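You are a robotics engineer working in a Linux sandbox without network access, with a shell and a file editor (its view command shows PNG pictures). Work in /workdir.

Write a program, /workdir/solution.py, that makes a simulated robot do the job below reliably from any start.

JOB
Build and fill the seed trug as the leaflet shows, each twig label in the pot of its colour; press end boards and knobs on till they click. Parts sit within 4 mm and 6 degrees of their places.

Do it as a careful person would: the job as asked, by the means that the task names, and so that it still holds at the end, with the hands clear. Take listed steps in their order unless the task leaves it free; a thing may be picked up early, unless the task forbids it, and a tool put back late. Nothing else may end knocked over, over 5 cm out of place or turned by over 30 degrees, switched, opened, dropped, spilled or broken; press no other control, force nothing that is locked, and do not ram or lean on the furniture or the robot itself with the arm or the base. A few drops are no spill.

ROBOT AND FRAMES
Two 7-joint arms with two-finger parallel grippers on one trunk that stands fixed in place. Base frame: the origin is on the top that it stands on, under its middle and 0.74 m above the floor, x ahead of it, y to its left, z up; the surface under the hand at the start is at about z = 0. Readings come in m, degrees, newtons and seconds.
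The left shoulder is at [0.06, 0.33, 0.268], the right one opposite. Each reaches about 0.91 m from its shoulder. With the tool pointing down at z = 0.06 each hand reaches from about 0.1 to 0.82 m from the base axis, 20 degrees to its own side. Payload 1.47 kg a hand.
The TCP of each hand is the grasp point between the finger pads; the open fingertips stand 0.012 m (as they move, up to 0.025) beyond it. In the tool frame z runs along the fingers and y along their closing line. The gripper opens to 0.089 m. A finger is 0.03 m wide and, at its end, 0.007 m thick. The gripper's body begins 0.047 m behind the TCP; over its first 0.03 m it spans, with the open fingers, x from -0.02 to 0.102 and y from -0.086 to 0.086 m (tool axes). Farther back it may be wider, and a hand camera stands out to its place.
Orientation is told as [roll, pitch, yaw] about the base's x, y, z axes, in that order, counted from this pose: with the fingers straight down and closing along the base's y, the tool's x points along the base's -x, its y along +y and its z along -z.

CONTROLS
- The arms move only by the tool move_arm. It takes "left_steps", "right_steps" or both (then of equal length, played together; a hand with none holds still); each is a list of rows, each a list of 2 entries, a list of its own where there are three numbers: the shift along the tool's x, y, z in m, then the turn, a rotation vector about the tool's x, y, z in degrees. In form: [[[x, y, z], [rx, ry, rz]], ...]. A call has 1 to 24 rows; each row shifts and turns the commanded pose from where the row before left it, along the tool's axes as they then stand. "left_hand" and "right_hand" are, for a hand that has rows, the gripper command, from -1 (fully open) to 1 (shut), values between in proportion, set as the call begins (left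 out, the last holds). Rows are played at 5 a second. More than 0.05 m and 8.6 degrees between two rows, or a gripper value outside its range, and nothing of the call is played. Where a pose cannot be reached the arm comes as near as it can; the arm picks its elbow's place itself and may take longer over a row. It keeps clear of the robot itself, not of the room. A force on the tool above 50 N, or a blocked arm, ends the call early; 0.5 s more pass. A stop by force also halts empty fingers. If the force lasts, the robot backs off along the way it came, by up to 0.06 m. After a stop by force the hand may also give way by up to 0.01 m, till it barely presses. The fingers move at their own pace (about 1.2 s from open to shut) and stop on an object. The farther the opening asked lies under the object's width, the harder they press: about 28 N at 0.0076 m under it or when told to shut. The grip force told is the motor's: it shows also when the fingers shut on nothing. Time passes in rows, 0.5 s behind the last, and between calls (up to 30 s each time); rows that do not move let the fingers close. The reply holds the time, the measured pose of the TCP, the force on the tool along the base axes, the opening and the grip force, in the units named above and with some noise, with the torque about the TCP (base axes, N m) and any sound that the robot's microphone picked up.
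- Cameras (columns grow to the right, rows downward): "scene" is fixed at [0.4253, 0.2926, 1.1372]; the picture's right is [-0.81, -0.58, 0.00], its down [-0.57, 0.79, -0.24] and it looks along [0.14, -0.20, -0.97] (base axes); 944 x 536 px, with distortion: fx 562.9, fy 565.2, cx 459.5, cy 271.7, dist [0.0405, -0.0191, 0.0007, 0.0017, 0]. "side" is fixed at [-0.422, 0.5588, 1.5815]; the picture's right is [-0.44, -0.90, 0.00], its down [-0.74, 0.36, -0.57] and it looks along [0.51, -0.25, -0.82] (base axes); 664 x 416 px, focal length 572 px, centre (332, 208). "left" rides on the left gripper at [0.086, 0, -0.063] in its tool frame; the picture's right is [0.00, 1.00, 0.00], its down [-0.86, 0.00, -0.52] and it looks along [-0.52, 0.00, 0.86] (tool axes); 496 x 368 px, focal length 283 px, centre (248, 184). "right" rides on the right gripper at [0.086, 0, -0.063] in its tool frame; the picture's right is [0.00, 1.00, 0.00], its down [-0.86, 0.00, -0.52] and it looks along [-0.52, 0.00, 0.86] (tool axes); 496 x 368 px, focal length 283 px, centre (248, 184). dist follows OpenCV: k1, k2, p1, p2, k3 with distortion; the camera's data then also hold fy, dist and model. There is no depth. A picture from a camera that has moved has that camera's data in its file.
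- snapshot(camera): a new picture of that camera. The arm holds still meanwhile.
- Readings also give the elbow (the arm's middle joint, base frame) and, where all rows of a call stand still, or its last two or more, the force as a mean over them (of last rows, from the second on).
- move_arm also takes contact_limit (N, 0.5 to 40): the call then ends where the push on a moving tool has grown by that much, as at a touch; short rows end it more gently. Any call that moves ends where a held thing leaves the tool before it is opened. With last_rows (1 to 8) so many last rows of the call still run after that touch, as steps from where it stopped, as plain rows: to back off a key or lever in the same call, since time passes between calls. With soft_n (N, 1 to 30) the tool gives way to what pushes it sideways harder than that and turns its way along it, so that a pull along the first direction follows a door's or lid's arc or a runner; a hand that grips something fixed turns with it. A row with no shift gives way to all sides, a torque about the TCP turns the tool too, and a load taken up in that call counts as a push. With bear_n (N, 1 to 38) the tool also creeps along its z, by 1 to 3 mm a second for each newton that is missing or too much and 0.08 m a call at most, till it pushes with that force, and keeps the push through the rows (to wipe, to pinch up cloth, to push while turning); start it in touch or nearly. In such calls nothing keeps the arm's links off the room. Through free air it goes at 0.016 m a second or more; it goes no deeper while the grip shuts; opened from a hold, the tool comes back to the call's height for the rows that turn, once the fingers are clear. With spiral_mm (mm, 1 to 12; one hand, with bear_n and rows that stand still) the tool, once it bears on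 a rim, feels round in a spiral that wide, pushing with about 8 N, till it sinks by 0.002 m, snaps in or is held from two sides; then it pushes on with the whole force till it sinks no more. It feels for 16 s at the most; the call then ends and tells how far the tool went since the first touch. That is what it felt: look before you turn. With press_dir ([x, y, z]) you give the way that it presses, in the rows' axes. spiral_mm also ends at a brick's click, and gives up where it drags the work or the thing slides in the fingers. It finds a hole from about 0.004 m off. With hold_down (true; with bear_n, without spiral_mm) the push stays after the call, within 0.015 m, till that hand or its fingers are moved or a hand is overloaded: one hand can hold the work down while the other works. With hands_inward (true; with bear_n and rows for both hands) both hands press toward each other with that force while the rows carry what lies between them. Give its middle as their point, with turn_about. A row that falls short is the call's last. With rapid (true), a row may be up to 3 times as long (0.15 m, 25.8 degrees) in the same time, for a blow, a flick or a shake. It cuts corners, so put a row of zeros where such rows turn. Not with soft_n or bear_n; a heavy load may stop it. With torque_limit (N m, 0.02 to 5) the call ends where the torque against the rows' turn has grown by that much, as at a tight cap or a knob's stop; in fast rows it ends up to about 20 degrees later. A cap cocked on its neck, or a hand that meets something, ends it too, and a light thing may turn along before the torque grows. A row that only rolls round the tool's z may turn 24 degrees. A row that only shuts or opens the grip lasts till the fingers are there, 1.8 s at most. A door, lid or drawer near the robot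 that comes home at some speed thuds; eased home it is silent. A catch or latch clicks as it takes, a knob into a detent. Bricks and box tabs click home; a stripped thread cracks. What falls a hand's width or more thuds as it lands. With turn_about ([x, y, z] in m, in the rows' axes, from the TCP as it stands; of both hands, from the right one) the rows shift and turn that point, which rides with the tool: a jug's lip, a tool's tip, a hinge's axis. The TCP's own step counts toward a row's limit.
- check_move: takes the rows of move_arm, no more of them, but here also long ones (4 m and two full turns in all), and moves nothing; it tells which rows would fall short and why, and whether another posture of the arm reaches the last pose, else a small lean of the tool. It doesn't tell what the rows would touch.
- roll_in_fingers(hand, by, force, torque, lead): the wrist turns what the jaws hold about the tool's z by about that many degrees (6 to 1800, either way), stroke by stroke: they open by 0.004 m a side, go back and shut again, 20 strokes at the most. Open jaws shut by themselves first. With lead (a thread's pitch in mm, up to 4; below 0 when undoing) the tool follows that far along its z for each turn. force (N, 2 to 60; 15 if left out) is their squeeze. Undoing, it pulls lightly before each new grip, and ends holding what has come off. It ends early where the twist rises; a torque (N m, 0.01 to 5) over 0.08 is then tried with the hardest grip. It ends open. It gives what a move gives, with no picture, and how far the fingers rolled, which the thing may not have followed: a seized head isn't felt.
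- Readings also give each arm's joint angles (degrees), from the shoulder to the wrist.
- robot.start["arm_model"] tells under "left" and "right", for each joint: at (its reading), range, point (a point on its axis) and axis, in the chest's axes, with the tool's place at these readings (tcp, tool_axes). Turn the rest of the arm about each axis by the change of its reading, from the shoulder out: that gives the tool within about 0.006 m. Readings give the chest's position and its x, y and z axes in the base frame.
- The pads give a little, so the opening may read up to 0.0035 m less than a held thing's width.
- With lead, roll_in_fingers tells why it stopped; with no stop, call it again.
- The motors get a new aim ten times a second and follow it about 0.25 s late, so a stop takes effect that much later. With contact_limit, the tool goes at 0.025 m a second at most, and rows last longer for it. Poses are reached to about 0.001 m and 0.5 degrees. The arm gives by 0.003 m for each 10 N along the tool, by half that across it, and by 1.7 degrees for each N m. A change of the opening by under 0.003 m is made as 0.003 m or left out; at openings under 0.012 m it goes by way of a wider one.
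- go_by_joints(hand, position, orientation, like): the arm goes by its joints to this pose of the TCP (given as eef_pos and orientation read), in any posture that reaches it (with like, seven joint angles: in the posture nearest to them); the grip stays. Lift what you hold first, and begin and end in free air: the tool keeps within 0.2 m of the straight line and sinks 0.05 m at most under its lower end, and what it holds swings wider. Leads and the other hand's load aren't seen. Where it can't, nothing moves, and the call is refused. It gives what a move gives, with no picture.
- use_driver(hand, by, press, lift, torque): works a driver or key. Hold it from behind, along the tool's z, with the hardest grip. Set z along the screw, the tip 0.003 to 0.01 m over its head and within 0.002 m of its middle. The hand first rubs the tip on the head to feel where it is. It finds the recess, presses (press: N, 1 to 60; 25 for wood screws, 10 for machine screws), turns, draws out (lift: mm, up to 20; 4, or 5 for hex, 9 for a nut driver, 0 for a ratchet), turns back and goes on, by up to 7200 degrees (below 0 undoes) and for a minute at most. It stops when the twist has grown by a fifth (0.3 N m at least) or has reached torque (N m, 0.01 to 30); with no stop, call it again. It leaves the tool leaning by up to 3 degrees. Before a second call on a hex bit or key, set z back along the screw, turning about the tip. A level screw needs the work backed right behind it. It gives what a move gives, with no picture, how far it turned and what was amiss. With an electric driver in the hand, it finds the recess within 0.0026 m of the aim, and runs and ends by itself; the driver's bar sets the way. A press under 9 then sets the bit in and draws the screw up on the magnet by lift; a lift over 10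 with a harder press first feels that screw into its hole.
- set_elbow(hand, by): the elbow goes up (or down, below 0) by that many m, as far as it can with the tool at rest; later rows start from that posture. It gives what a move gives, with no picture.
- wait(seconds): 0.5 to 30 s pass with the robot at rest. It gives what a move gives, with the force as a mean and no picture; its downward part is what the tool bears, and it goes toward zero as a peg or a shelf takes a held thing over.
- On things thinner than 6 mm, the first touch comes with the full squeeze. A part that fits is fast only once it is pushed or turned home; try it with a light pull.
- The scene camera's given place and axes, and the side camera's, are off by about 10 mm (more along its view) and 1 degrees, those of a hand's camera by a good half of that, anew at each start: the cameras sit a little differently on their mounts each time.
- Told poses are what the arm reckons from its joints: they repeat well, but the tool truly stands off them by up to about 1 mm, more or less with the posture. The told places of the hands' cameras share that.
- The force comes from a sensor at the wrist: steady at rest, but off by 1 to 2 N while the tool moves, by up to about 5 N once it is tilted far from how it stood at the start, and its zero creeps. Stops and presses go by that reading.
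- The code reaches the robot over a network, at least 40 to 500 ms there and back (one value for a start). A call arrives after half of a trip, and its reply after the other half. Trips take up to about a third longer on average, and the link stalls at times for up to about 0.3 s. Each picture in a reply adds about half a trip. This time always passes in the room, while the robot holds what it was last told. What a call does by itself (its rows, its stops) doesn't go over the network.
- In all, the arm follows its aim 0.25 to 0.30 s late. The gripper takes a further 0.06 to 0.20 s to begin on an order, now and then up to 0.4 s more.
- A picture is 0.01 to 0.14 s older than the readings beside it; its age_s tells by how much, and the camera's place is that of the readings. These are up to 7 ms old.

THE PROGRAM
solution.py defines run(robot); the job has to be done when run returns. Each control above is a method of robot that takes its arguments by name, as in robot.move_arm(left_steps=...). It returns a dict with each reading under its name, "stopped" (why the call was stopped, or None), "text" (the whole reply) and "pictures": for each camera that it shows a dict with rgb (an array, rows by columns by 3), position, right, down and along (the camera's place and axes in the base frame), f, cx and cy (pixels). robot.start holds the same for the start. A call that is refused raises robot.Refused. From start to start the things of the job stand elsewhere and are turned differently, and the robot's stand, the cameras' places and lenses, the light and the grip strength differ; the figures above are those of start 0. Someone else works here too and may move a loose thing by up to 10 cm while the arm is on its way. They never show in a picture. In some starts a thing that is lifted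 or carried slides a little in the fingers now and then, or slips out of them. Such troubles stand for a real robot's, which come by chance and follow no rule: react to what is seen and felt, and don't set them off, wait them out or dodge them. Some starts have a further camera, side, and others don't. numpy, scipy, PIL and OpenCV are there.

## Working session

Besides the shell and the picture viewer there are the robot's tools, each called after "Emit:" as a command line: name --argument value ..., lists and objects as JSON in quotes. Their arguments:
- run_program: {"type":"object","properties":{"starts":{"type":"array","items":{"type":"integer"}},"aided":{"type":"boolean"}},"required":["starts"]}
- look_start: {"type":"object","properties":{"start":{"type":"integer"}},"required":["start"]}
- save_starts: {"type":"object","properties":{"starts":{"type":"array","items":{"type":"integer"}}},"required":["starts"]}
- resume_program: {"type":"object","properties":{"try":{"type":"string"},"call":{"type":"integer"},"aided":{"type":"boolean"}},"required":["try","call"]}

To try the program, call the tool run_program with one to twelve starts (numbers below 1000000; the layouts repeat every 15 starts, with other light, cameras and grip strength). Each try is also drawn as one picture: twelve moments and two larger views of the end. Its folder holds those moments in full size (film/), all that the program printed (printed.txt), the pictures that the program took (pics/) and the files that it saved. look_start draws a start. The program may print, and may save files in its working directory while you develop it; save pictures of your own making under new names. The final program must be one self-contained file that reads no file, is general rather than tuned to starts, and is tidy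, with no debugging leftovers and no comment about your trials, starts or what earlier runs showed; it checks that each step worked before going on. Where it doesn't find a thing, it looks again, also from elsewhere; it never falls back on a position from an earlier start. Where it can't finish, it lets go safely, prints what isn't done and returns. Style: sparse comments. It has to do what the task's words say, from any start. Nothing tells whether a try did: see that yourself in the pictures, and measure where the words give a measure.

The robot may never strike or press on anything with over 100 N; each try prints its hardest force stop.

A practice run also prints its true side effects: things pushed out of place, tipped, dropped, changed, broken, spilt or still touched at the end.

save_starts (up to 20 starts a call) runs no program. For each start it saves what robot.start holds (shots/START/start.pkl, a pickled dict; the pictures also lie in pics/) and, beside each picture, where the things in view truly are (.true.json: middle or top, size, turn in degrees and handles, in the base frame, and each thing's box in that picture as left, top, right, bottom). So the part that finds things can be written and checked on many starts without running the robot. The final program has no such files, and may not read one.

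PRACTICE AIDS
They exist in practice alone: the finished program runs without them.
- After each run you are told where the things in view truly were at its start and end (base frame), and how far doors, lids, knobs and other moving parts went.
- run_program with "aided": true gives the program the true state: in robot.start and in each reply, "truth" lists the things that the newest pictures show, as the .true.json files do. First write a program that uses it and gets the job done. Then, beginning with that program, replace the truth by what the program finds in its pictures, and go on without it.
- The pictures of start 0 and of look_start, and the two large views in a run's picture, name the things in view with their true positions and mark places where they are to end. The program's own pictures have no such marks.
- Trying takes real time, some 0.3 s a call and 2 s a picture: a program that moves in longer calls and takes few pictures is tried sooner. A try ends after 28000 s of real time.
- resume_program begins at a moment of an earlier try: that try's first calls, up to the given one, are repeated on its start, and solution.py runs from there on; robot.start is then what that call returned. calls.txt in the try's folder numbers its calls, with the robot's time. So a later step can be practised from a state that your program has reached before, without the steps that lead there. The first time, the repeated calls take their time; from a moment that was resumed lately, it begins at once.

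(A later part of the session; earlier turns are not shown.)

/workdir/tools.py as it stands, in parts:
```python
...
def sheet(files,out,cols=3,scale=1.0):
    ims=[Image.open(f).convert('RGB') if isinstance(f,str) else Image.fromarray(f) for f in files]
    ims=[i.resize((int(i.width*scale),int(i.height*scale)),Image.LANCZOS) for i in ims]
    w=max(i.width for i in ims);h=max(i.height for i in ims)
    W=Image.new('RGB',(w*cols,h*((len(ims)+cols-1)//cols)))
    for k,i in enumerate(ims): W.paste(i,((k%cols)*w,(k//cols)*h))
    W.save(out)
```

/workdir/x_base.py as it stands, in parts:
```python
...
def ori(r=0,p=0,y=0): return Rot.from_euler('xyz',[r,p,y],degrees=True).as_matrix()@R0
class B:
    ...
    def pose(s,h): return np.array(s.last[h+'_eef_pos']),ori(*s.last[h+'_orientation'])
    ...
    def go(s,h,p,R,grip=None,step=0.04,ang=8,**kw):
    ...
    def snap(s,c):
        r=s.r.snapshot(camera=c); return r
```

```bash
cd /workdir; ls runs/003_start0 runs/003_start0/pics; head -30 runs/003_start0/calls.txt | cut -c1-300; head -30 runs/003_start0/printed.txt
```

```text
runs/003_start0:
calls.txt
film
film.png
pics
printed.txt
solution.py

runs/003_start0/pics:
000_left.json
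000_left.png
000_right.json
000_right.png
000_scene.json
000_scene.png
000_side.json
000_side.png
003_scene.json
003_scene.png
006_left.json
006_left.png
008_left.json
008_left.png
011_left.json
011_left.png
013_left.json
013_left.png
015_left.json
015_left.png
017_left.json
017_left.png
020_left.json
020_left.png
1 1.6 s move_arm
2 3.4 s move_arm
3 3.5 s snapshot
4 5.6 s move_arm
5 7.6 s move_arm
6 7.6 s snapshot
7 8.5 s move_arm
8 8.5 s snapshot
9 9.6 s move_arm
10 9.6 s snapshot
11 10.5 s move_arm
12 10.5 s snapshot
13 11.6 s move_arm
14 11.6 s snapshot
15 12.5 s move_arm
16 12.5 s snapshot
17 14.1 s move_arm
18 14.2 s snapshot
right t 1.6 aim [ 0.3  -0.25  0.36] at [0.2997, -0.25, 0.3599] [0.1, -0.3, 0.0] F [-0.4, -0.2, -0.1] w 0.0887 0.1 q [68.6, -53.0, -27.1, 130.1, -21.8, 98.7, -132.1] stop None pics []
time: 1.6
left_eef_pos: [0.4378, 0.1512, 0.2693]
left_orientation: [0.0, 0.0, 0.1]
left_ft_force: [0.1, -0.1, 0.1]
left_moment: [0.01, 0.0, 0.0]
left_grip_width: 0.0887
left_grasp_force: 0.0
left_joint angles: [75.4, -16.5, -45.0, 121.8, -12.3, 70.4, -144.2]
left_elbow: [0.0839, 0.386, 0.559]
right_eef_pos: [0.2997, -0.25, 0.3599]
right_orientation: [0.1, -0.3, 0.0]
right_ft_force: [-0.4, -0.2, -0.1]
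right_moment: [0.04, -0.05, 0.0]
right_grip_width: 0.0887
right_grasp_force: 0.1
right_joint angles: [68.6, -53.0, -27.1, 130.1, -21.8, 98.7, -132.1]
right_elbow: [0.0071, -0.5301, 0.482]
right joints allow a turn about the tool's z of: [360.0, -110.0]
chest position: [-0.0001, -0.0001, 0.268]
chest axes: [[1.0, -0.0001, 0.0], [0.0001, 1.0, 0.0], [0.0, 0.0, 1.0]]
dict_keys(['stopped', 'text', 'time', 'left_eef_pos', 'left_orientation', 'left_ft_force', 'left_moment', 'left_grip_width', 'left_grasp_force', 'left_joint angles', 'left_elbow', 'right_eef_pos', 'right_orientation', 'right_ft_force', 'right_moment', 'right_grip_width', 'right_grasp_force', 'right_joint angles', 'right_elbow', "right joints allow a turn about the tool's z of", 'chest position', 'chest axes', 'truth', 'pictures'])
right t 3.4 aim [ 0.2  -0.45  0.36] at [0.1996, -0.4493, 0.3608] [0.2, -0.1, 0.0] F [-0.3, -0.1, -0.2] w 0.0887 0.0 q [55.1, -83.7, -25.0, 131.2, -31.7, 127.0, -148.3] stop None pics []
taken
dict_keys(['stopped', 'text', 'taken', 'truth', 'pictures'])
left t 5.6 aim [0.48 0.05 0.3 ] at [0.48, 0.0496, 0.2999] [0.1, 0.0, -45.0] F [0.4, -0.3, -0.7] w 0.0887 0.0 q [143.6, -21.6, -97.5, 98.3, -21.9, 79.6, -175.2] stop None pics []
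left t 7.6 aim [ 0.48   -0.1354  0.2673] at [0.4788, -0.0922, 0.2747] [-1.6, -15.7, -78.9] F [0.5, 0.2, -0.1] w 0.0887 0.1 q [175.2, -92.1, -53.0, 90.0, -92.3, 111.2, -175.4] stop None pics []
left t 8.5 aim [ 0.59   -0.3066  0.2396] at [0.4799, -0.0957, 0.2743] [-1.5, -15.6, -78.9] F [0.1, 0.1, 0.0] w 0.0887 0.0 q [175.7, -91.7, -53.4, 89.1, -92.4, 110.8, -175.6] stop None pics []
left t 9.6 aim [ 0.38   -0.3066  0.2396] at [0.45, -0.1563, 0.2644] [-1.0, -16.9, -81.7] F [-0.1, -0.4, -0.2] w 0.0887 0.0 q [175.5, -76.1, -72.1, 86.5, -76.8, 91.2, -175.6] stop None pics []
left t 10.5 aim [ 0.59   -0.2544  0.1729] at [0.4511, -0.158, 0.2621] [-1.1, -17.1, -81.7] F [0.0, 0.1, 0.1] w 0.0887 0.0 q [175.6, -76.3, -72.3, 86.4, -77.1, 90.9, -175.7] stop None pics []
```

```bash
cd /workdir; cat x_base.py > solution.py; cat >> solution.py <<'EOF'
def run(robot):
    b=B(robot)
    b.go('left',[0.3,0.45,0.36],ori(0,0,30))
    b.go('right',[0.45,-0.12,0.32],ori(0,0,0))
    R=ori(0,-20,-90)
    cam=np.array([0.086,0,-0.063]); al=np.array([-0.517,0,0.856])
    def view(t,d,R):
        c=np.array(t)-R@al*d
        b.go('right',c-R@cam,R); b.snap('right')
    view([0.48,-0.29,0.09],0.33,R)
    for v,xs in ((0.68,(0.64,0.54,0.43,0.33)),(0.39,(0.33,0.43,0.54,0.64)),(0.12,(0.64,0.54,0.43,0.33))):
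        for x in xs:
            view([x,-0.222-0.18*v,0.23*v],0.15 if v>0.2 else 0.19,R)
EOF
```

```text
(no output)
```

Emit:
run_program --starts '[3]'

```text
start 3: the program ran to its end; ended at 29 s after 28 calls; force stops 0; side effects: none; picture: runs/004_start3/film.png
truly, at the start (base frame, m): trug floor middle [0.456, 0.104, 0.016], turned -88.0 degrees; side slat middle [0.192, -0.037, 0.029], turned 179.0 degrees; side slat middle [0.191, -0.089, 0.029], turned 179.0 degrees; pot plate middle [0.737, 0.013, 0.012], turned -165.0 degrees; red thumb pot middle [0.867, 0.168, 0.023], turned -97.0 degrees; red twig label middle [0.196, 0.066, 0.049], turned -179.0 degrees; yellow thumb pot middle [0.236, 0.156, 0.023], turned 157.0 degrees; yellow twig label middle [0.076, 0.064, 0.049], turned -179.0 degrees; blue thumb pot middle [0.13, -0.196, 0.023], turned 86.0 degrees; blue twig label middle [0.276, 0.067, 0.049], turned -179.0 degrees; purple thumb pot middle [0.221, 0.276, 0.023], turned 23.0 degrees; purple twig label middle [0.116, 0.065, 0.049], turned -179.0 degrees; white thumb pot middle [0.737, 0.19, 0.023], turned -103.0 degrees; white twig label middle [0.156, 0.066, 0.049], turned -179.0 degrees; green thumb pot middle [0.602, 0.192, 0.023], turned -141.0 degrees; green twig label middle [0.236, 0.067, 0.049], turned -179.0 degrees
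truly, at the end (base frame, m): trug floor middle [0.456, 0.104, 0.016], turned -88.0 degrees; side slat middle [0.192, -0.037, 0.029], turned 179.0 degrees; side slat middle [0.191, -0.089, 0.029], turned 179.0 degrees; pot plate middle [0.737, 0.013, 0.012], turned -165.0 degrees; red thumb pot middle [0.867, 0.168, 0.023], turned -97.0 degrees; red twig label middle [0.196, 0.066, 0.049], turned -179.0 degrees; yellow thumb pot middle [0.236, 0.156, 0.023], turned 157.0 degrees; yellow twig label middle [0.076, 0.064, 0.049], turned -179.0 degrees; blue thumb pot middle [0.13, -0.196, 0.023], turned 86.0 degrees; blue twig label middle [0.276, 0.067, 0.049], turned -179.0 degrees; purple thumb pot middle [0.221, 0.276, 0.023], turned 23.0 degrees; purple twig label middle [0.116, 0.065, 0.049], turned -179.0 degrees; white thumb pot middle [0.737, 0.19, 0.023], turned -103.0 degrees; white twig label middle [0.156, 0.066, 0.049], turned -179.0 degrees; green thumb pot middle [0.602, 0.192, 0.023], turned -141.0 degrees; green twig label middle [0.236, 0.067, 0.049], turned -179.0 degrees
p None pics []
right t 7.6 aim [ 0.48   -0.1354  0.2673] at [0.4805, -0.1353, 0.2676] [0.2, -20.0, -90.2] F [0.3, -0.1, 0.3] w 0.0888 0.1 q [-86.3, -12.2, 114.1, 104.0, -6.7, 80.3, -60.8] stop None pics []
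right t 10.0 aim [ 0.64   -0.33    0.2207] at [0.6407, -0.3284, 0.2193] [-0.4, -19.9, -89.6] F [0.5, 1.4, 0.0] w 0.0888 0.1 q [-129.4, -36.2, 122.2, 88.7, 10.7, 70.1, -95.3] stop None pics []
right t 11.7 aim [ 0.54   -0.33    0.2207] at [0.5397, -0.3306, 0.2209] [0.2, -20.1, -90.2] F [0.1, 0.3, 0.3] w 0.0888 0.1 q [-101.0, -13.6, 105.0, 115.1, -7.8, 63.0, -82.0] stop None pics []
right t 13.3 aim [ 0.43   -0.33    0.2207] at [0.4302, -0.3296, 0.2206] [0.2, -19.7, -90.0] F [0.0, 0.3, 0.4] w 0.0888 0.1 q [-105.3, 30.4, 125.1, 133.5, -43.2, 79.3, -50.5] stop None pics []
right t 15.0 aim [ 0.33   -0.33    0.2207] at [0.3296, -0.3305, 0.221] [-0.1, -20.0, -89.9] F [0.3, 0.3, -0.1] w 0.0888 0.1 q [-115.6, 49.0, 142.1, 148.6, -42.5, 90.1, -43.3] stop None pics []
right t 16.6 aim [ 0.33   -0.2778  0.154 ] at [0.3292, -0.2779, 0.1536] [-0.1, -20.3, -90.1] F [-0.2, -0.2, -0.2] w 0.0888 0.2 q [-108.2, 37.2, 136.4, 153.1, -42.1, 75.5, -34.4] stop None pics []
right t 18.2 aim [ 0.43   -0.2778  0.154 ] at [0.4307, -0.2776, 0.1544] [-0.2, -20.2, -90.0] F [0.1, 0.2, 0.2] w 0.0888 0.1 q [-99.0, 15.4, 119.6, 137.2, -35.9, 64.3, -47.6] stop None pics []
right t 19.8 aim [ 0.54   -0.2778  0.154 ] at [0.5404, -0.2776, 0.1539] [0.1, -19.7, -90.0] F [0.4, 0.4, 0.9] w 0.0888 0.0 q [-108.3, -21.1, 117.7, 117.7, -1.0, 55.8, -78.9] stop None pics []
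right t 21.3 aim [ 0.64   -0.2778  0.154 ] at [0.6405, -0.2769, 0.1549] [0.0, -19.8, -89.9] F [0.6, 0.4, 0.2] w 0.0888 0.1 q [-128.2, -39.9, 128.0, 91.8, 11.9, 64.0, -88.9] stop None pics []
right t 22.9 aim [ 0.64  -0.198  0.117] at [0.6391, -0.199, 0.1163] [0.1, -19.9, -90.0] F [0.1, -0.1, -0.1] w 0.0888 0.0 q [-125.8, -45.3, 132.4, 87.3, 13.8, 64.6, -81.5] stop None pics []
right t 24.6 aim [ 0.54  -0.198  0.117] at [0.54, -0.1975, 0.117] [-0.1, -20.2, -90.0] F [0.1, 0.1, -0.4] w 0.0888 0.1 q [-107.7, -30.0, 124.8, 112.7, 6.3, 56.4, -74.4] stop None pics []
right t 26.4 aim [ 0.43  -0.198  0.117] at [0.4298, -0.1984, 0.1167] [0.2, -19.9, -90.1] F [0.0, 0.0, -0.3] w 0.0888 0.0 q [-79.6, -5.6, 107.2, 134.7, -15.5, 53.8, -52.4] stop None pics []
right t 28.2 aim [ 0.33  -0.198  0.117] at [0.3308, -0.1982, 0.1177] [0.0, -20.2, -90.0] F [0.4, 0.2, -0.2] w 0.0888 0.0 q [-84.1, 24.4, 122.1, 148.1, -38.7, 67.0, -24.6] stop None pics []
```

```bash
cd /workdir; python3 -c "
from tools import *
fs=sorted(glob.glob('runs/004_start3/pics/*right.png'))[1:]
print(fs)
sheet([fs[0]],'v/a.png',1,2.5)
sheet(fs[1:5],'v/b.png',2,1.8)
sheet(fs[5:9],'v/c.png',2,1.8)
sheet(fs[9:13],'v/d.png',2,1.8)
"
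```

```text
['runs/004_start3/pics/005_right.png', 'runs/004_start3/pics/007_right.png', 'runs/004_start3/pics/009_right.png', 'runs/004_start3/pics/012_right.png', 'runs/004_start3/pics/014_right.png', 'runs/004_start3/pics/016_right.png', 'runs/004_start3/pics/018_right.png', 'runs/004_start3/pics/021_right.png', 'runs/004_start3/pics/023_right.png', 'runs/004_start3/pics/025_right.png', 'runs/004_start3/pics/028_right.png', 'runs/004_start3/pics/030_right.png', 'runs/004_start3/pics/032_right.png']
```

View /workdir/v/a.png

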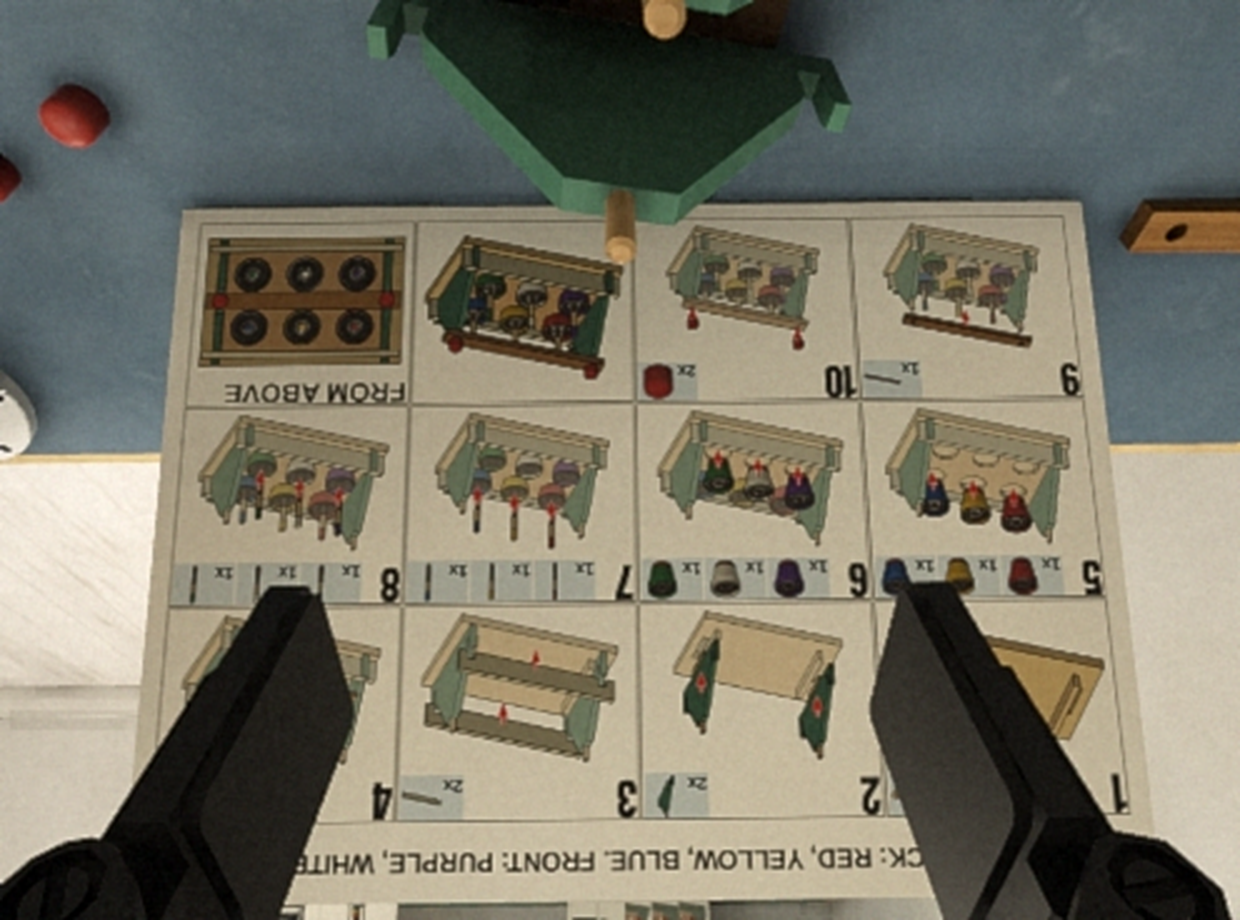

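View /workdir/v/b.png

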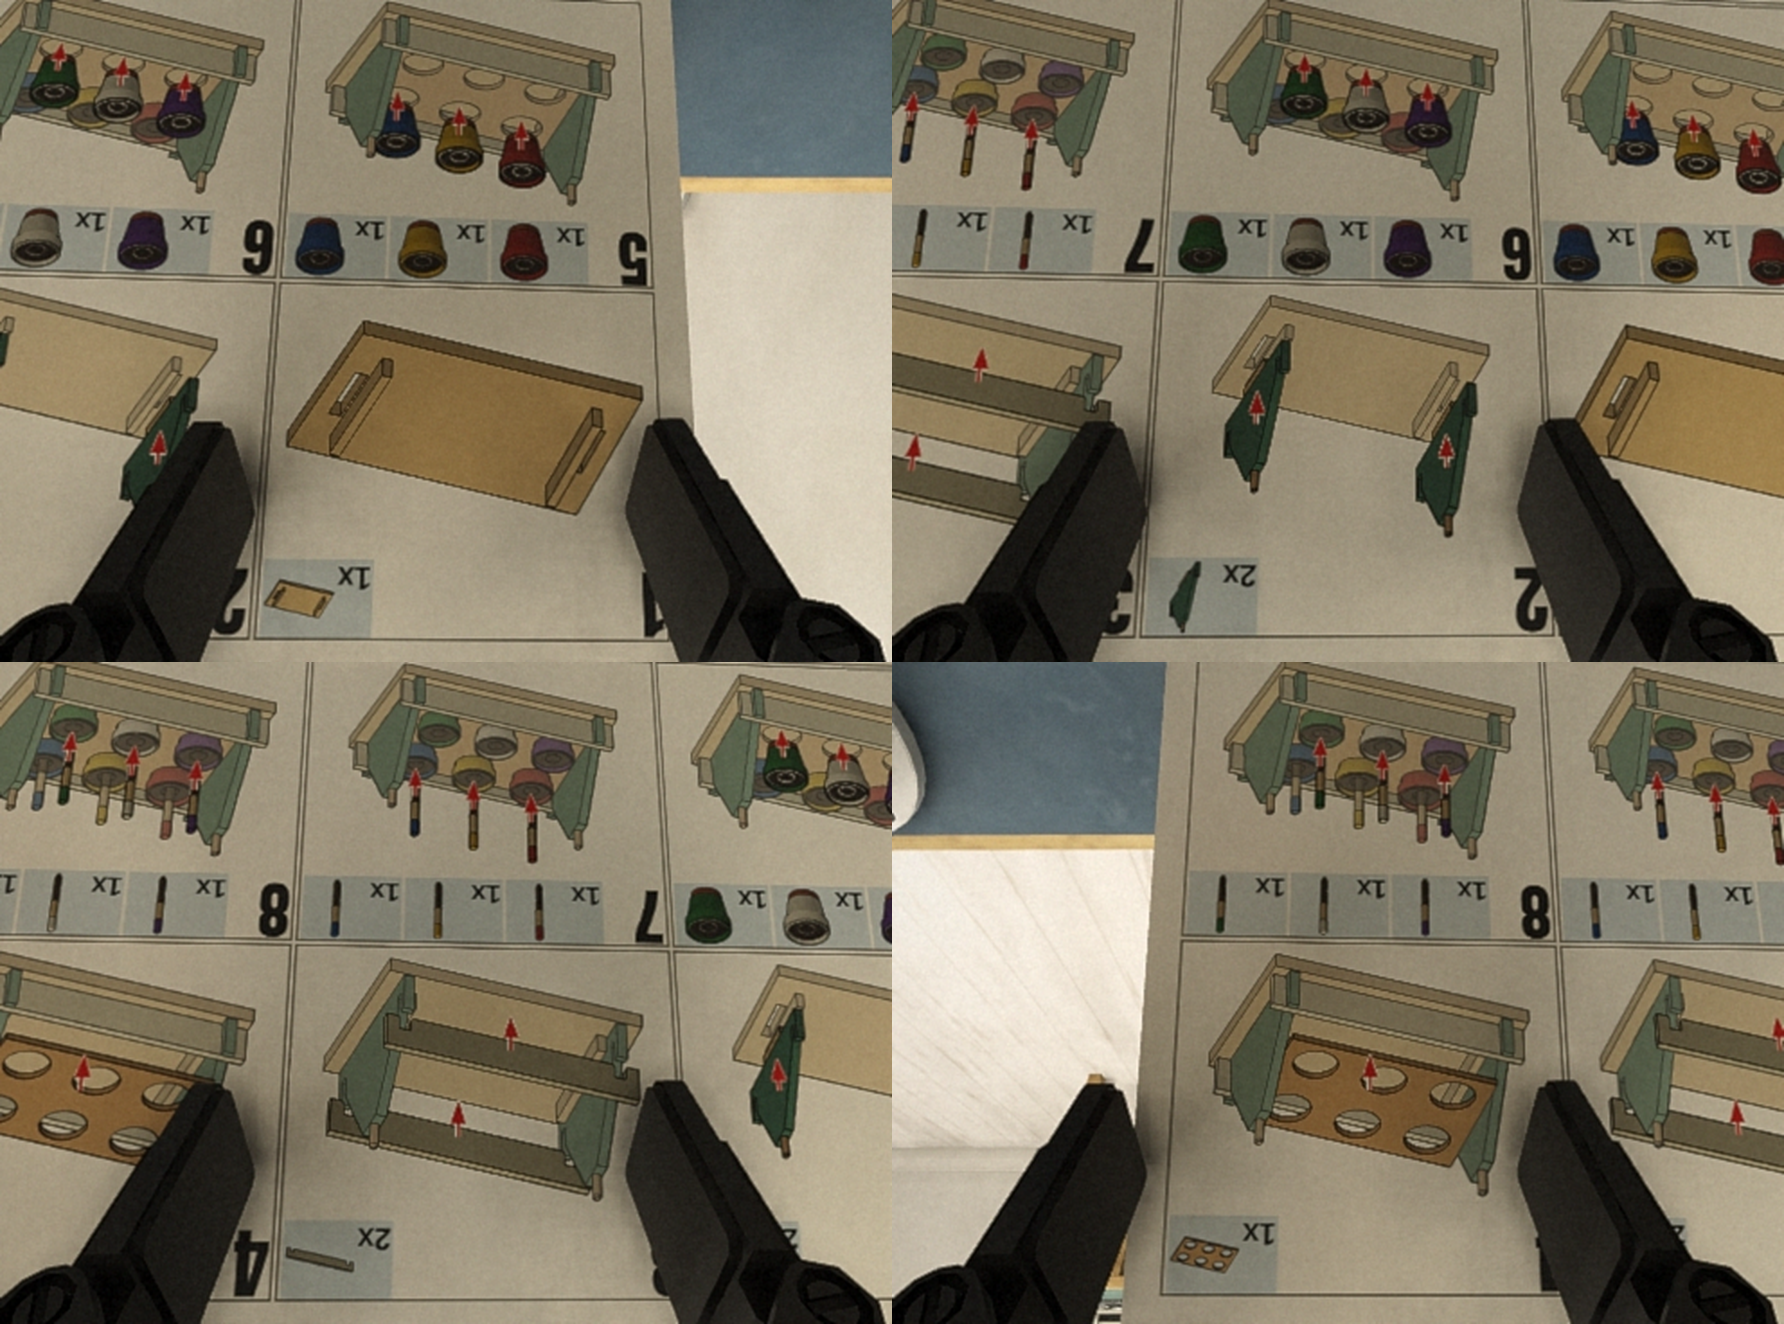

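View /workdir/v/d.png

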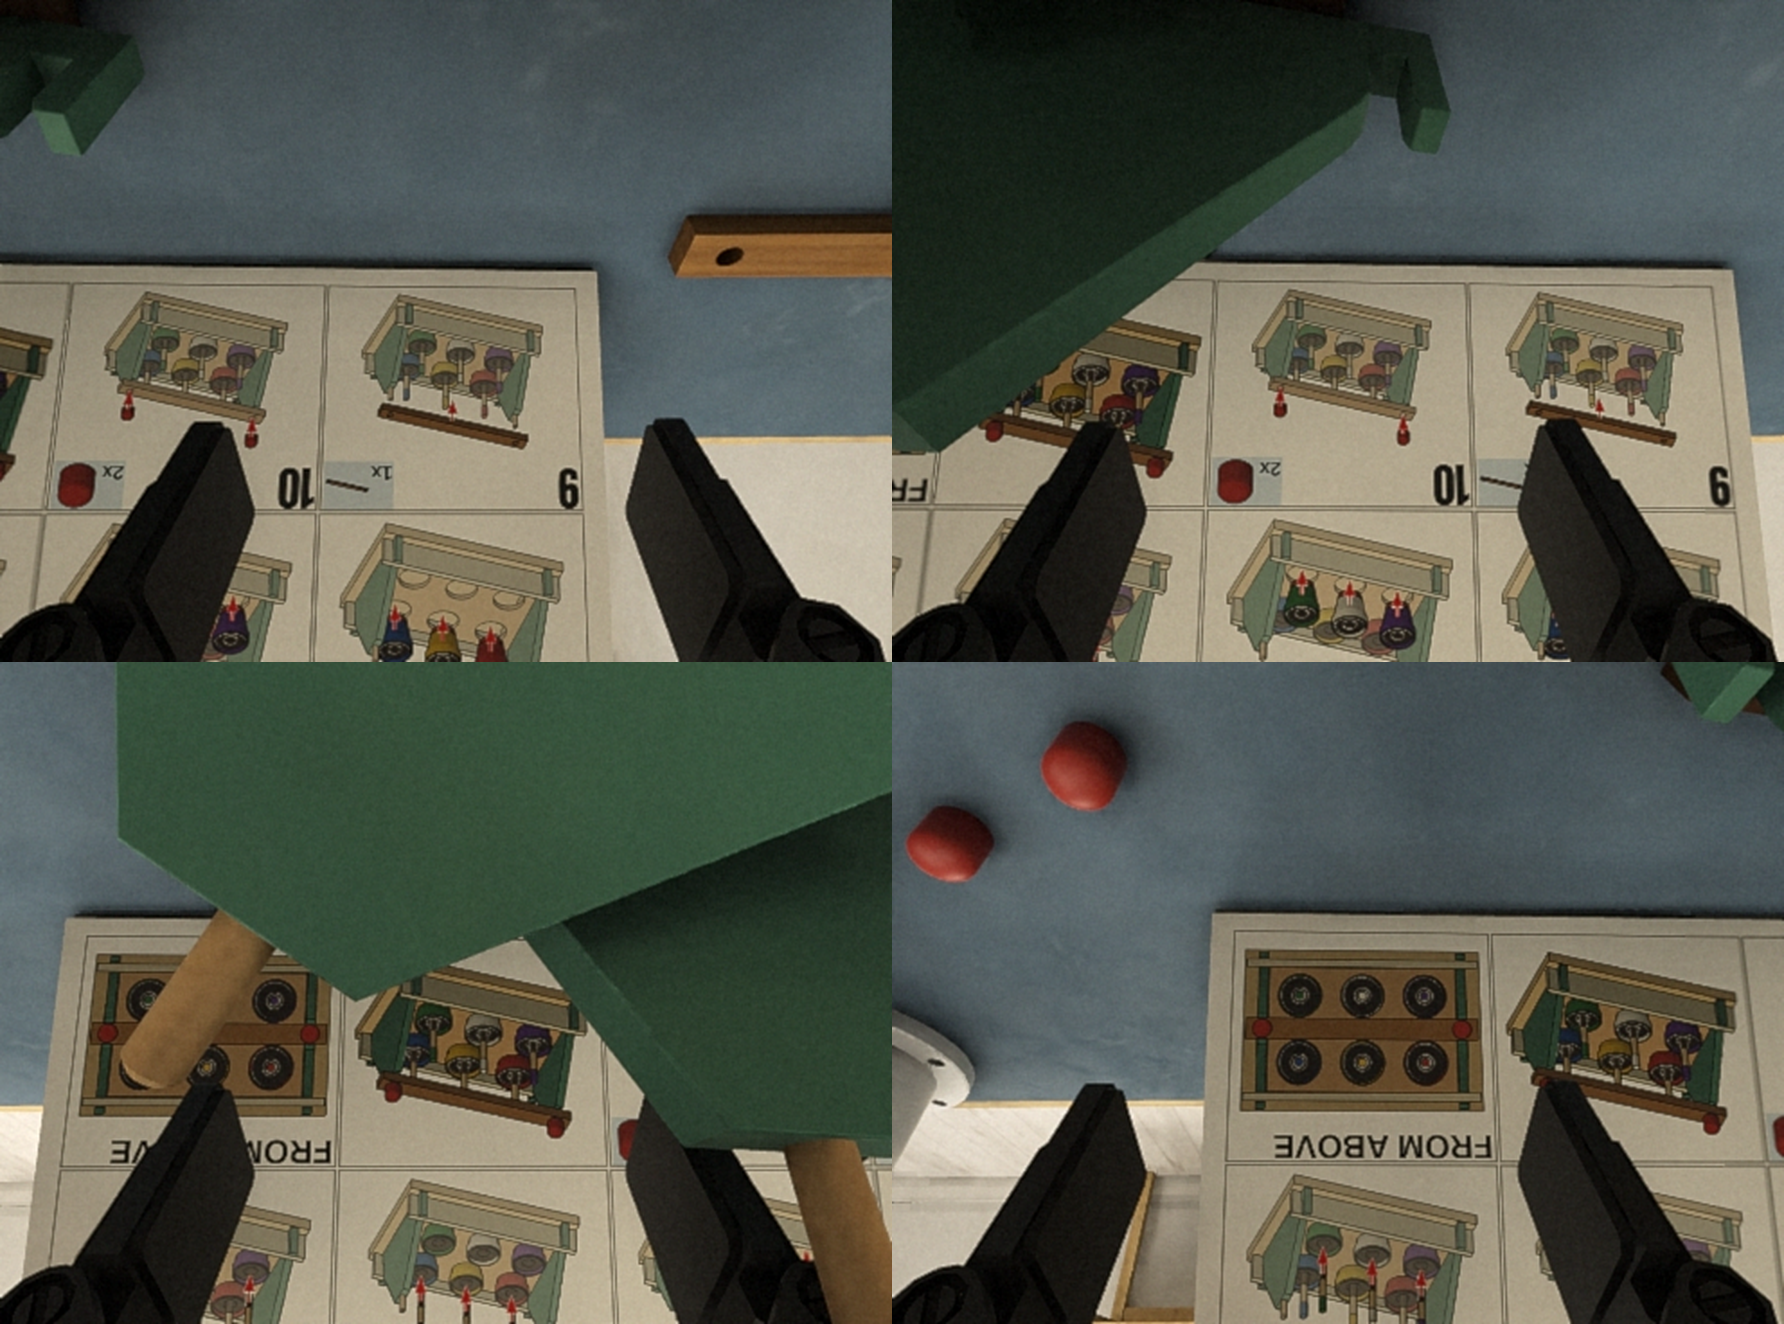

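View /workdir/runs/004_start3/film.png

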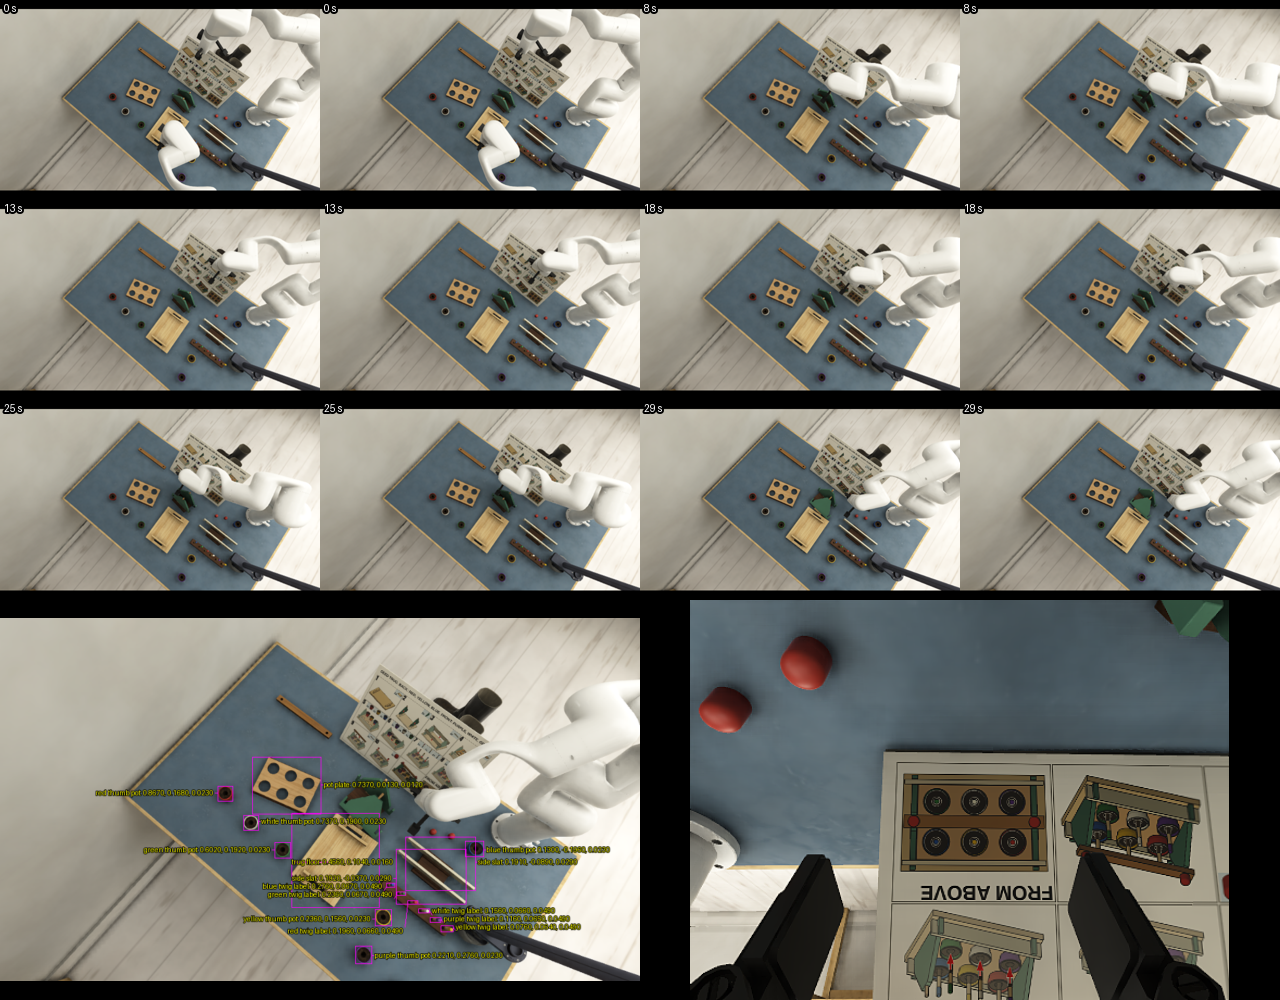

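```bash
cd /workdir; cat x_base.py > solution.py; cat >> solution.py <<'EOF'
cam=np.array([0.086,0,-0.063]); al=np.array([-0.517,0,0.856])
def run(robot):
    b=B(robot)
    b.go('left',[0.3,0.45,0.36],ori(0,0,30))
    b.go('right',[0.45,-0.1,0.3],ori(0,0,0))
    def view(t,d,pitch,yaw,name):
        R=ori(0,pitch,0); R=Rot.from_euler('z',yaw,degrees=True).as_matrix()@R
        c=np.array(t)-R@al*d
        p=c-R@cam
        p0,Ra=b.pose('right')
        b.go('right',[p0[0],p0[1],max(p0[2],0.24)],Ra)
        y0=b.last['right_orientation'][2]
        if not hasattr(b,'yaw'): b.yaw=0
        while abs(b.yaw-yaw)>100:
            b.yaw+=np.sign(yaw-b.yaw)*90; b.go('right',[p0[0],p0[1],max(p0[2],0.24)],ori(0,0,b.yaw))
        b.yaw=yaw
        b.go('right',[p[0],p[1],max(p[2],0.24)],R)
        b.go('right',p,R); robot.wait(seconds=0.5); b.snap('right'); print('VIEW',name)
    F=[0.509,0.02,0.012]
    view(F,0.28,15,0,'floor0')
    view([0.404,0.02,0.012],0.17,31,0,'slotA')
    view([0.614,0.02,0.012],0.17,31,0,'slotB')
    view([0.772,-0.035,0.012],0.24,10,0,'plate')
    view([0.70,-0.035,0.012],0.16,-10,0,'plate low')
    view([0.347,-0.067,0.012],0.16,0,0,'knob')
    view([0.517,-0.155,0.07],0.24,0,0,'ends')
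    view([0.45,-0.155,0.05],0.19,-25,0,'ends low')
    view([0.517,-0.127,0.06],0.2,-25,-90,'ends face')
    view(F,0.28,15,-90,'floor90')
    view([0.404,0.02,0.02],0.17,-5,-90,'slotA side')
    view([0.186,-0.07,0.03],0.24,0,-90,'slats')
    view([0.27,-0.06,0.03],0.16,-10,-90,'slats end')
    view([0.78,-0.165,0.01],0.22,15,-90,'handle')
    view([0.70,-0.165,0.01],0.16,-10,-90,'handle low')
    view([0.229,-0.213,0.04],0.16,31,-90,'pot top')
    view([0.229,-0.213,0.03],0.16,-15,-90,'pot side')
    view(F,0.28,15,-180,'floor180')
    view([0.404,0.02,0.02],0.17,-5,-180,'slotA in')
    view([0.517,-0.155,0.07],0.26,20,-180,'ends180')
    view([0.2,0.035,0.05],0.24,0,-270,'labels')
    view([0.26,0.03,0.05],0.18,-20,-270,'labels low')
    view(F,0.28,15,-270,'floor270')
EOF
```

```text
(no output)
```

Emit:
run_program --starts '[0]' --aided true

```text
start 0: the program ran to its end; ended at 137 s after 117 calls; force stops 0; side effects: none; picture: runs/005_start0/film.png
truly, at the start (base frame, m): trug floor middle [0.509, 0.02, 0.016], turned 0.0 degrees; side slat middle [0.189, -0.046, 0.029], turned 174.0 degrees; side slat middle [0.183, -0.098, 0.029], turned 174.0 degrees; pot plate middle [0.772, -0.035, 0.012], turned 177.0 degrees; red thumb pot middle [0.835, 0.201, 0.023], turned 154.0 degrees; red twig label middle [0.207, 0.035, 0.049], turned 173.0 degrees; yellow thumb pot middle [0.1, 0.133, 0.023], turned -73.0 degrees; yellow twig label middle [0.088, 0.05, 0.049], turned 173.0 degrees; blue thumb pot middle [0.229, -0.213, 0.023], turned -89.0 degrees; blue twig label middle [0.286, 0.025, 0.049], turned 173.0 degrees; purple thumb pot middle [0.216, 0.153, 0.023], turned 89.0 degrees; purple twig label middle [0.128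, 0.045, 0.049], turned 173.0 degrees; white thumb pot middle [0.503, 0.222, 0.023], turned 51.0 degrees; white twig label middle [0.167, 0.04, 0.049], turned 173.0 degrees; green thumb pot middle [0.62, 0.287, 0.023], turned 168.0 degrees; green twig label middle [0.247, 0.03, 0.049], turned 173.0 degrees
truly, at the end (base frame, m): trug floor middle [0.509, 0.02, 0.016], turned 0.0 degrees; side slat middle [0.189, -0.046, 0.029], turned 174.0 degrees; side slat middle [0.183, -0.098, 0.029], turned 174.0 degrees; pot plate middle [0.772, -0.035, 0.012], turned 177.0 degrees; red thumb pot middle [0.835, 0.201, 0.023], turned 154.0 degrees; red twig label middle [0.207, 0.035, 0.049], turned 173.0 degrees; yellow thumb pot middle [0.1, 0.133, 0.023], turned -73.0 degrees; yellow twig label middle [0.088, 0.05, 0.049], turned 173.0 degrees; blue thumb pot middle [0.229, -0.213, 0.023], turned -89.0 degrees; blue twig label middle [0.286, 0.025, 0.049], turned 173.0 degrees; purple thumb pot middle [0.216, 0.153, 0.023], turned 89.0 degrees; purple twig label middle [0.128, 0.045, 0.049], turned 173.0 degrees; white thumb pot middle [0.503, 0.222, 0.023], turned 51.0 degrees; white twig label middle [0.167, 0.04, 0.049], turned 173.0 degrees; green thumb pot middle [0.62, 0.287, 0.023], turned 168.0 degrees; green twig label middle [0.247, 0.03, 0.049], turned 173.0 degrees
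t t 114.5 aim [0.4131 0.02   0.102 ] at [0.4144, 0.0194, 0.1017] [0.0, -5.2, -179.9] F [0.2, 0.3, 0.8] w 0.0887 0.0 q [63.1, 18.4, -21.0, 116.1, 12.9, 51.3, 34.2] stop None pics []
VIEW slotA in
right t 117.1 aim [0.4144 0.0194 0.24  ] at [0.4139, 0.0197, 0.2396] [-0.1, -5.1, -179.9] F [-0.2, 0.4, -0.1] w 0.0887 0.1 q [62.8, 8.3, -21.1, 104.9, 6.8, 71.3, 39.3] stop None pics []
right t 118.7 aim [ 0.5079 -0.155   0.24  ] at [0.5074, -0.1544, 0.2412] [0.1, 19.7, -179.9] F [0.1, 0.0, 0.2] w 0.0887 0.0 q [55.6, -11.6, -30.2, 131.2, -21.1, 42.6, 38.5] stop None pics []
right t 119.5 aim [ 0.5079 -0.155   0.2365] at [0.5079, -0.1552, 0.2363] [0.3, 20.4, -180.0] F [0.2, 0.1, 0.4] w 0.0887 0.2 q [55.2, -11.5, -30.0, 132.2, -22.2, 41.1, 39.4] stop None pics []
VIEW ends180
right t 121.5 aim [ 0.5079 -0.1552  0.24  ] at [0.5078, -0.1555, 0.24] [0.3, 20.4, -180.0] F [0.3, -0.3, 0.1] w 0.0887 0.1 q [55.2, -11.8, -29.9, 131.9, -22.1, 41.8, 39.3] stop None pics []
right t 124.5 aim [ 0.2    -0.0031  0.24  ] at [0.1997, -0.0027, 0.2406] [-0.3, 0.0, 89.9] F [-0.1, 0.2, 0.2] w 0.0887 0.0 q [60.1, -22.8, 6.1, 137.1, 2.3, 65.5, 154.9] stop None pics []
right t 125.5 aim [ 0.2    -0.0031  0.1924] at [0.2002, -0.0034, 0.192] [0.5, 0.0, 90.1] F [0.2, 0.1, 0.4] w 0.0887 0.1 q [59.5, -19.8, 6.7, 142.8, 3.2, 57.0, 153.9] stop None pics []
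VIEW labels
right t 127.6 aim [ 0.2002 -0.0034  0.24  ] at [0.1998, -0.003, 0.2412] [0.4, -0.2, 90.0] F [-0.1, 0.4, 0.2] w 0.0887 0.0 q [58.7, -22.8, 6.9, 137.0, 3.4, 65.6, 153.7] stop None pics []
right t 128.8 aim [ 0.26   -0.0078  0.24  ] at [0.2602, -0.0077, 0.2392] [0.0, -20.0, 90.2] F [0.0, -0.1, 0.0] w 0.0887 0.1 q [59.7, -30.0, -6.6, 148.4, 11.9, 45.8, 136.3] stop None pics []
right t 130.0 aim [ 0.26   -0.0078  0.1332] at [0.2604, -0.008, 0.133] [-0.1, -19.9, 90.1] F [-0.1, 0.1, 0.5] w 0.0887 0.1 q [65.3, -18.0, -10.6, 158.0, 19.7, 24.6, 127.8] stop None pics []
VIEW labels low
right t 132.4 aim [ 0.2604 -0.008   0.24  ] at [0.2604, -0.0088, 0.2402] [-0.2, -20.0, 90.1] F [0.3, 0.0, 0.7] w 0.0887 0.0 q [60.2, -30.4, -7.0, 148.6, 11.2, 45.8, 136.8] stop None pics []
right t 134.5 aim [0.509 0.009 0.24 ] at [0.5093, 0.0089, 0.2387] [0.3, 15.2, 89.9] F [-0.2, -0.1, 0.0] w 0.0887 0.1 q [52.2, 27.4, -14.2, 78.4, -5.0, 84.8, 130.0] stop None pics []
right t 135.5 aim [0.509  0.009  0.1979] at [0.5084, 0.009, 0.1986] [-0.2, 14.9, 89.7] F [0.0, 0.2, 0.3] w 0.0887 0.1 q [52.3, 27.8, -13.9, 84.6, -5.2, 77.9, 131.2] stop None pics []
VIEW floor270
```

```bash
cd /workdir; python3 -c "
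from tools import *
fs=sorted(glob.glob('runs/005_start0/pics/*right.png'))[1:]
print(len(fs))
sheet(fs[0:12],'v/a.png',4,1)
sheet(fs[12:24],'v/b.png',4,1)
"
```

```text
23
```

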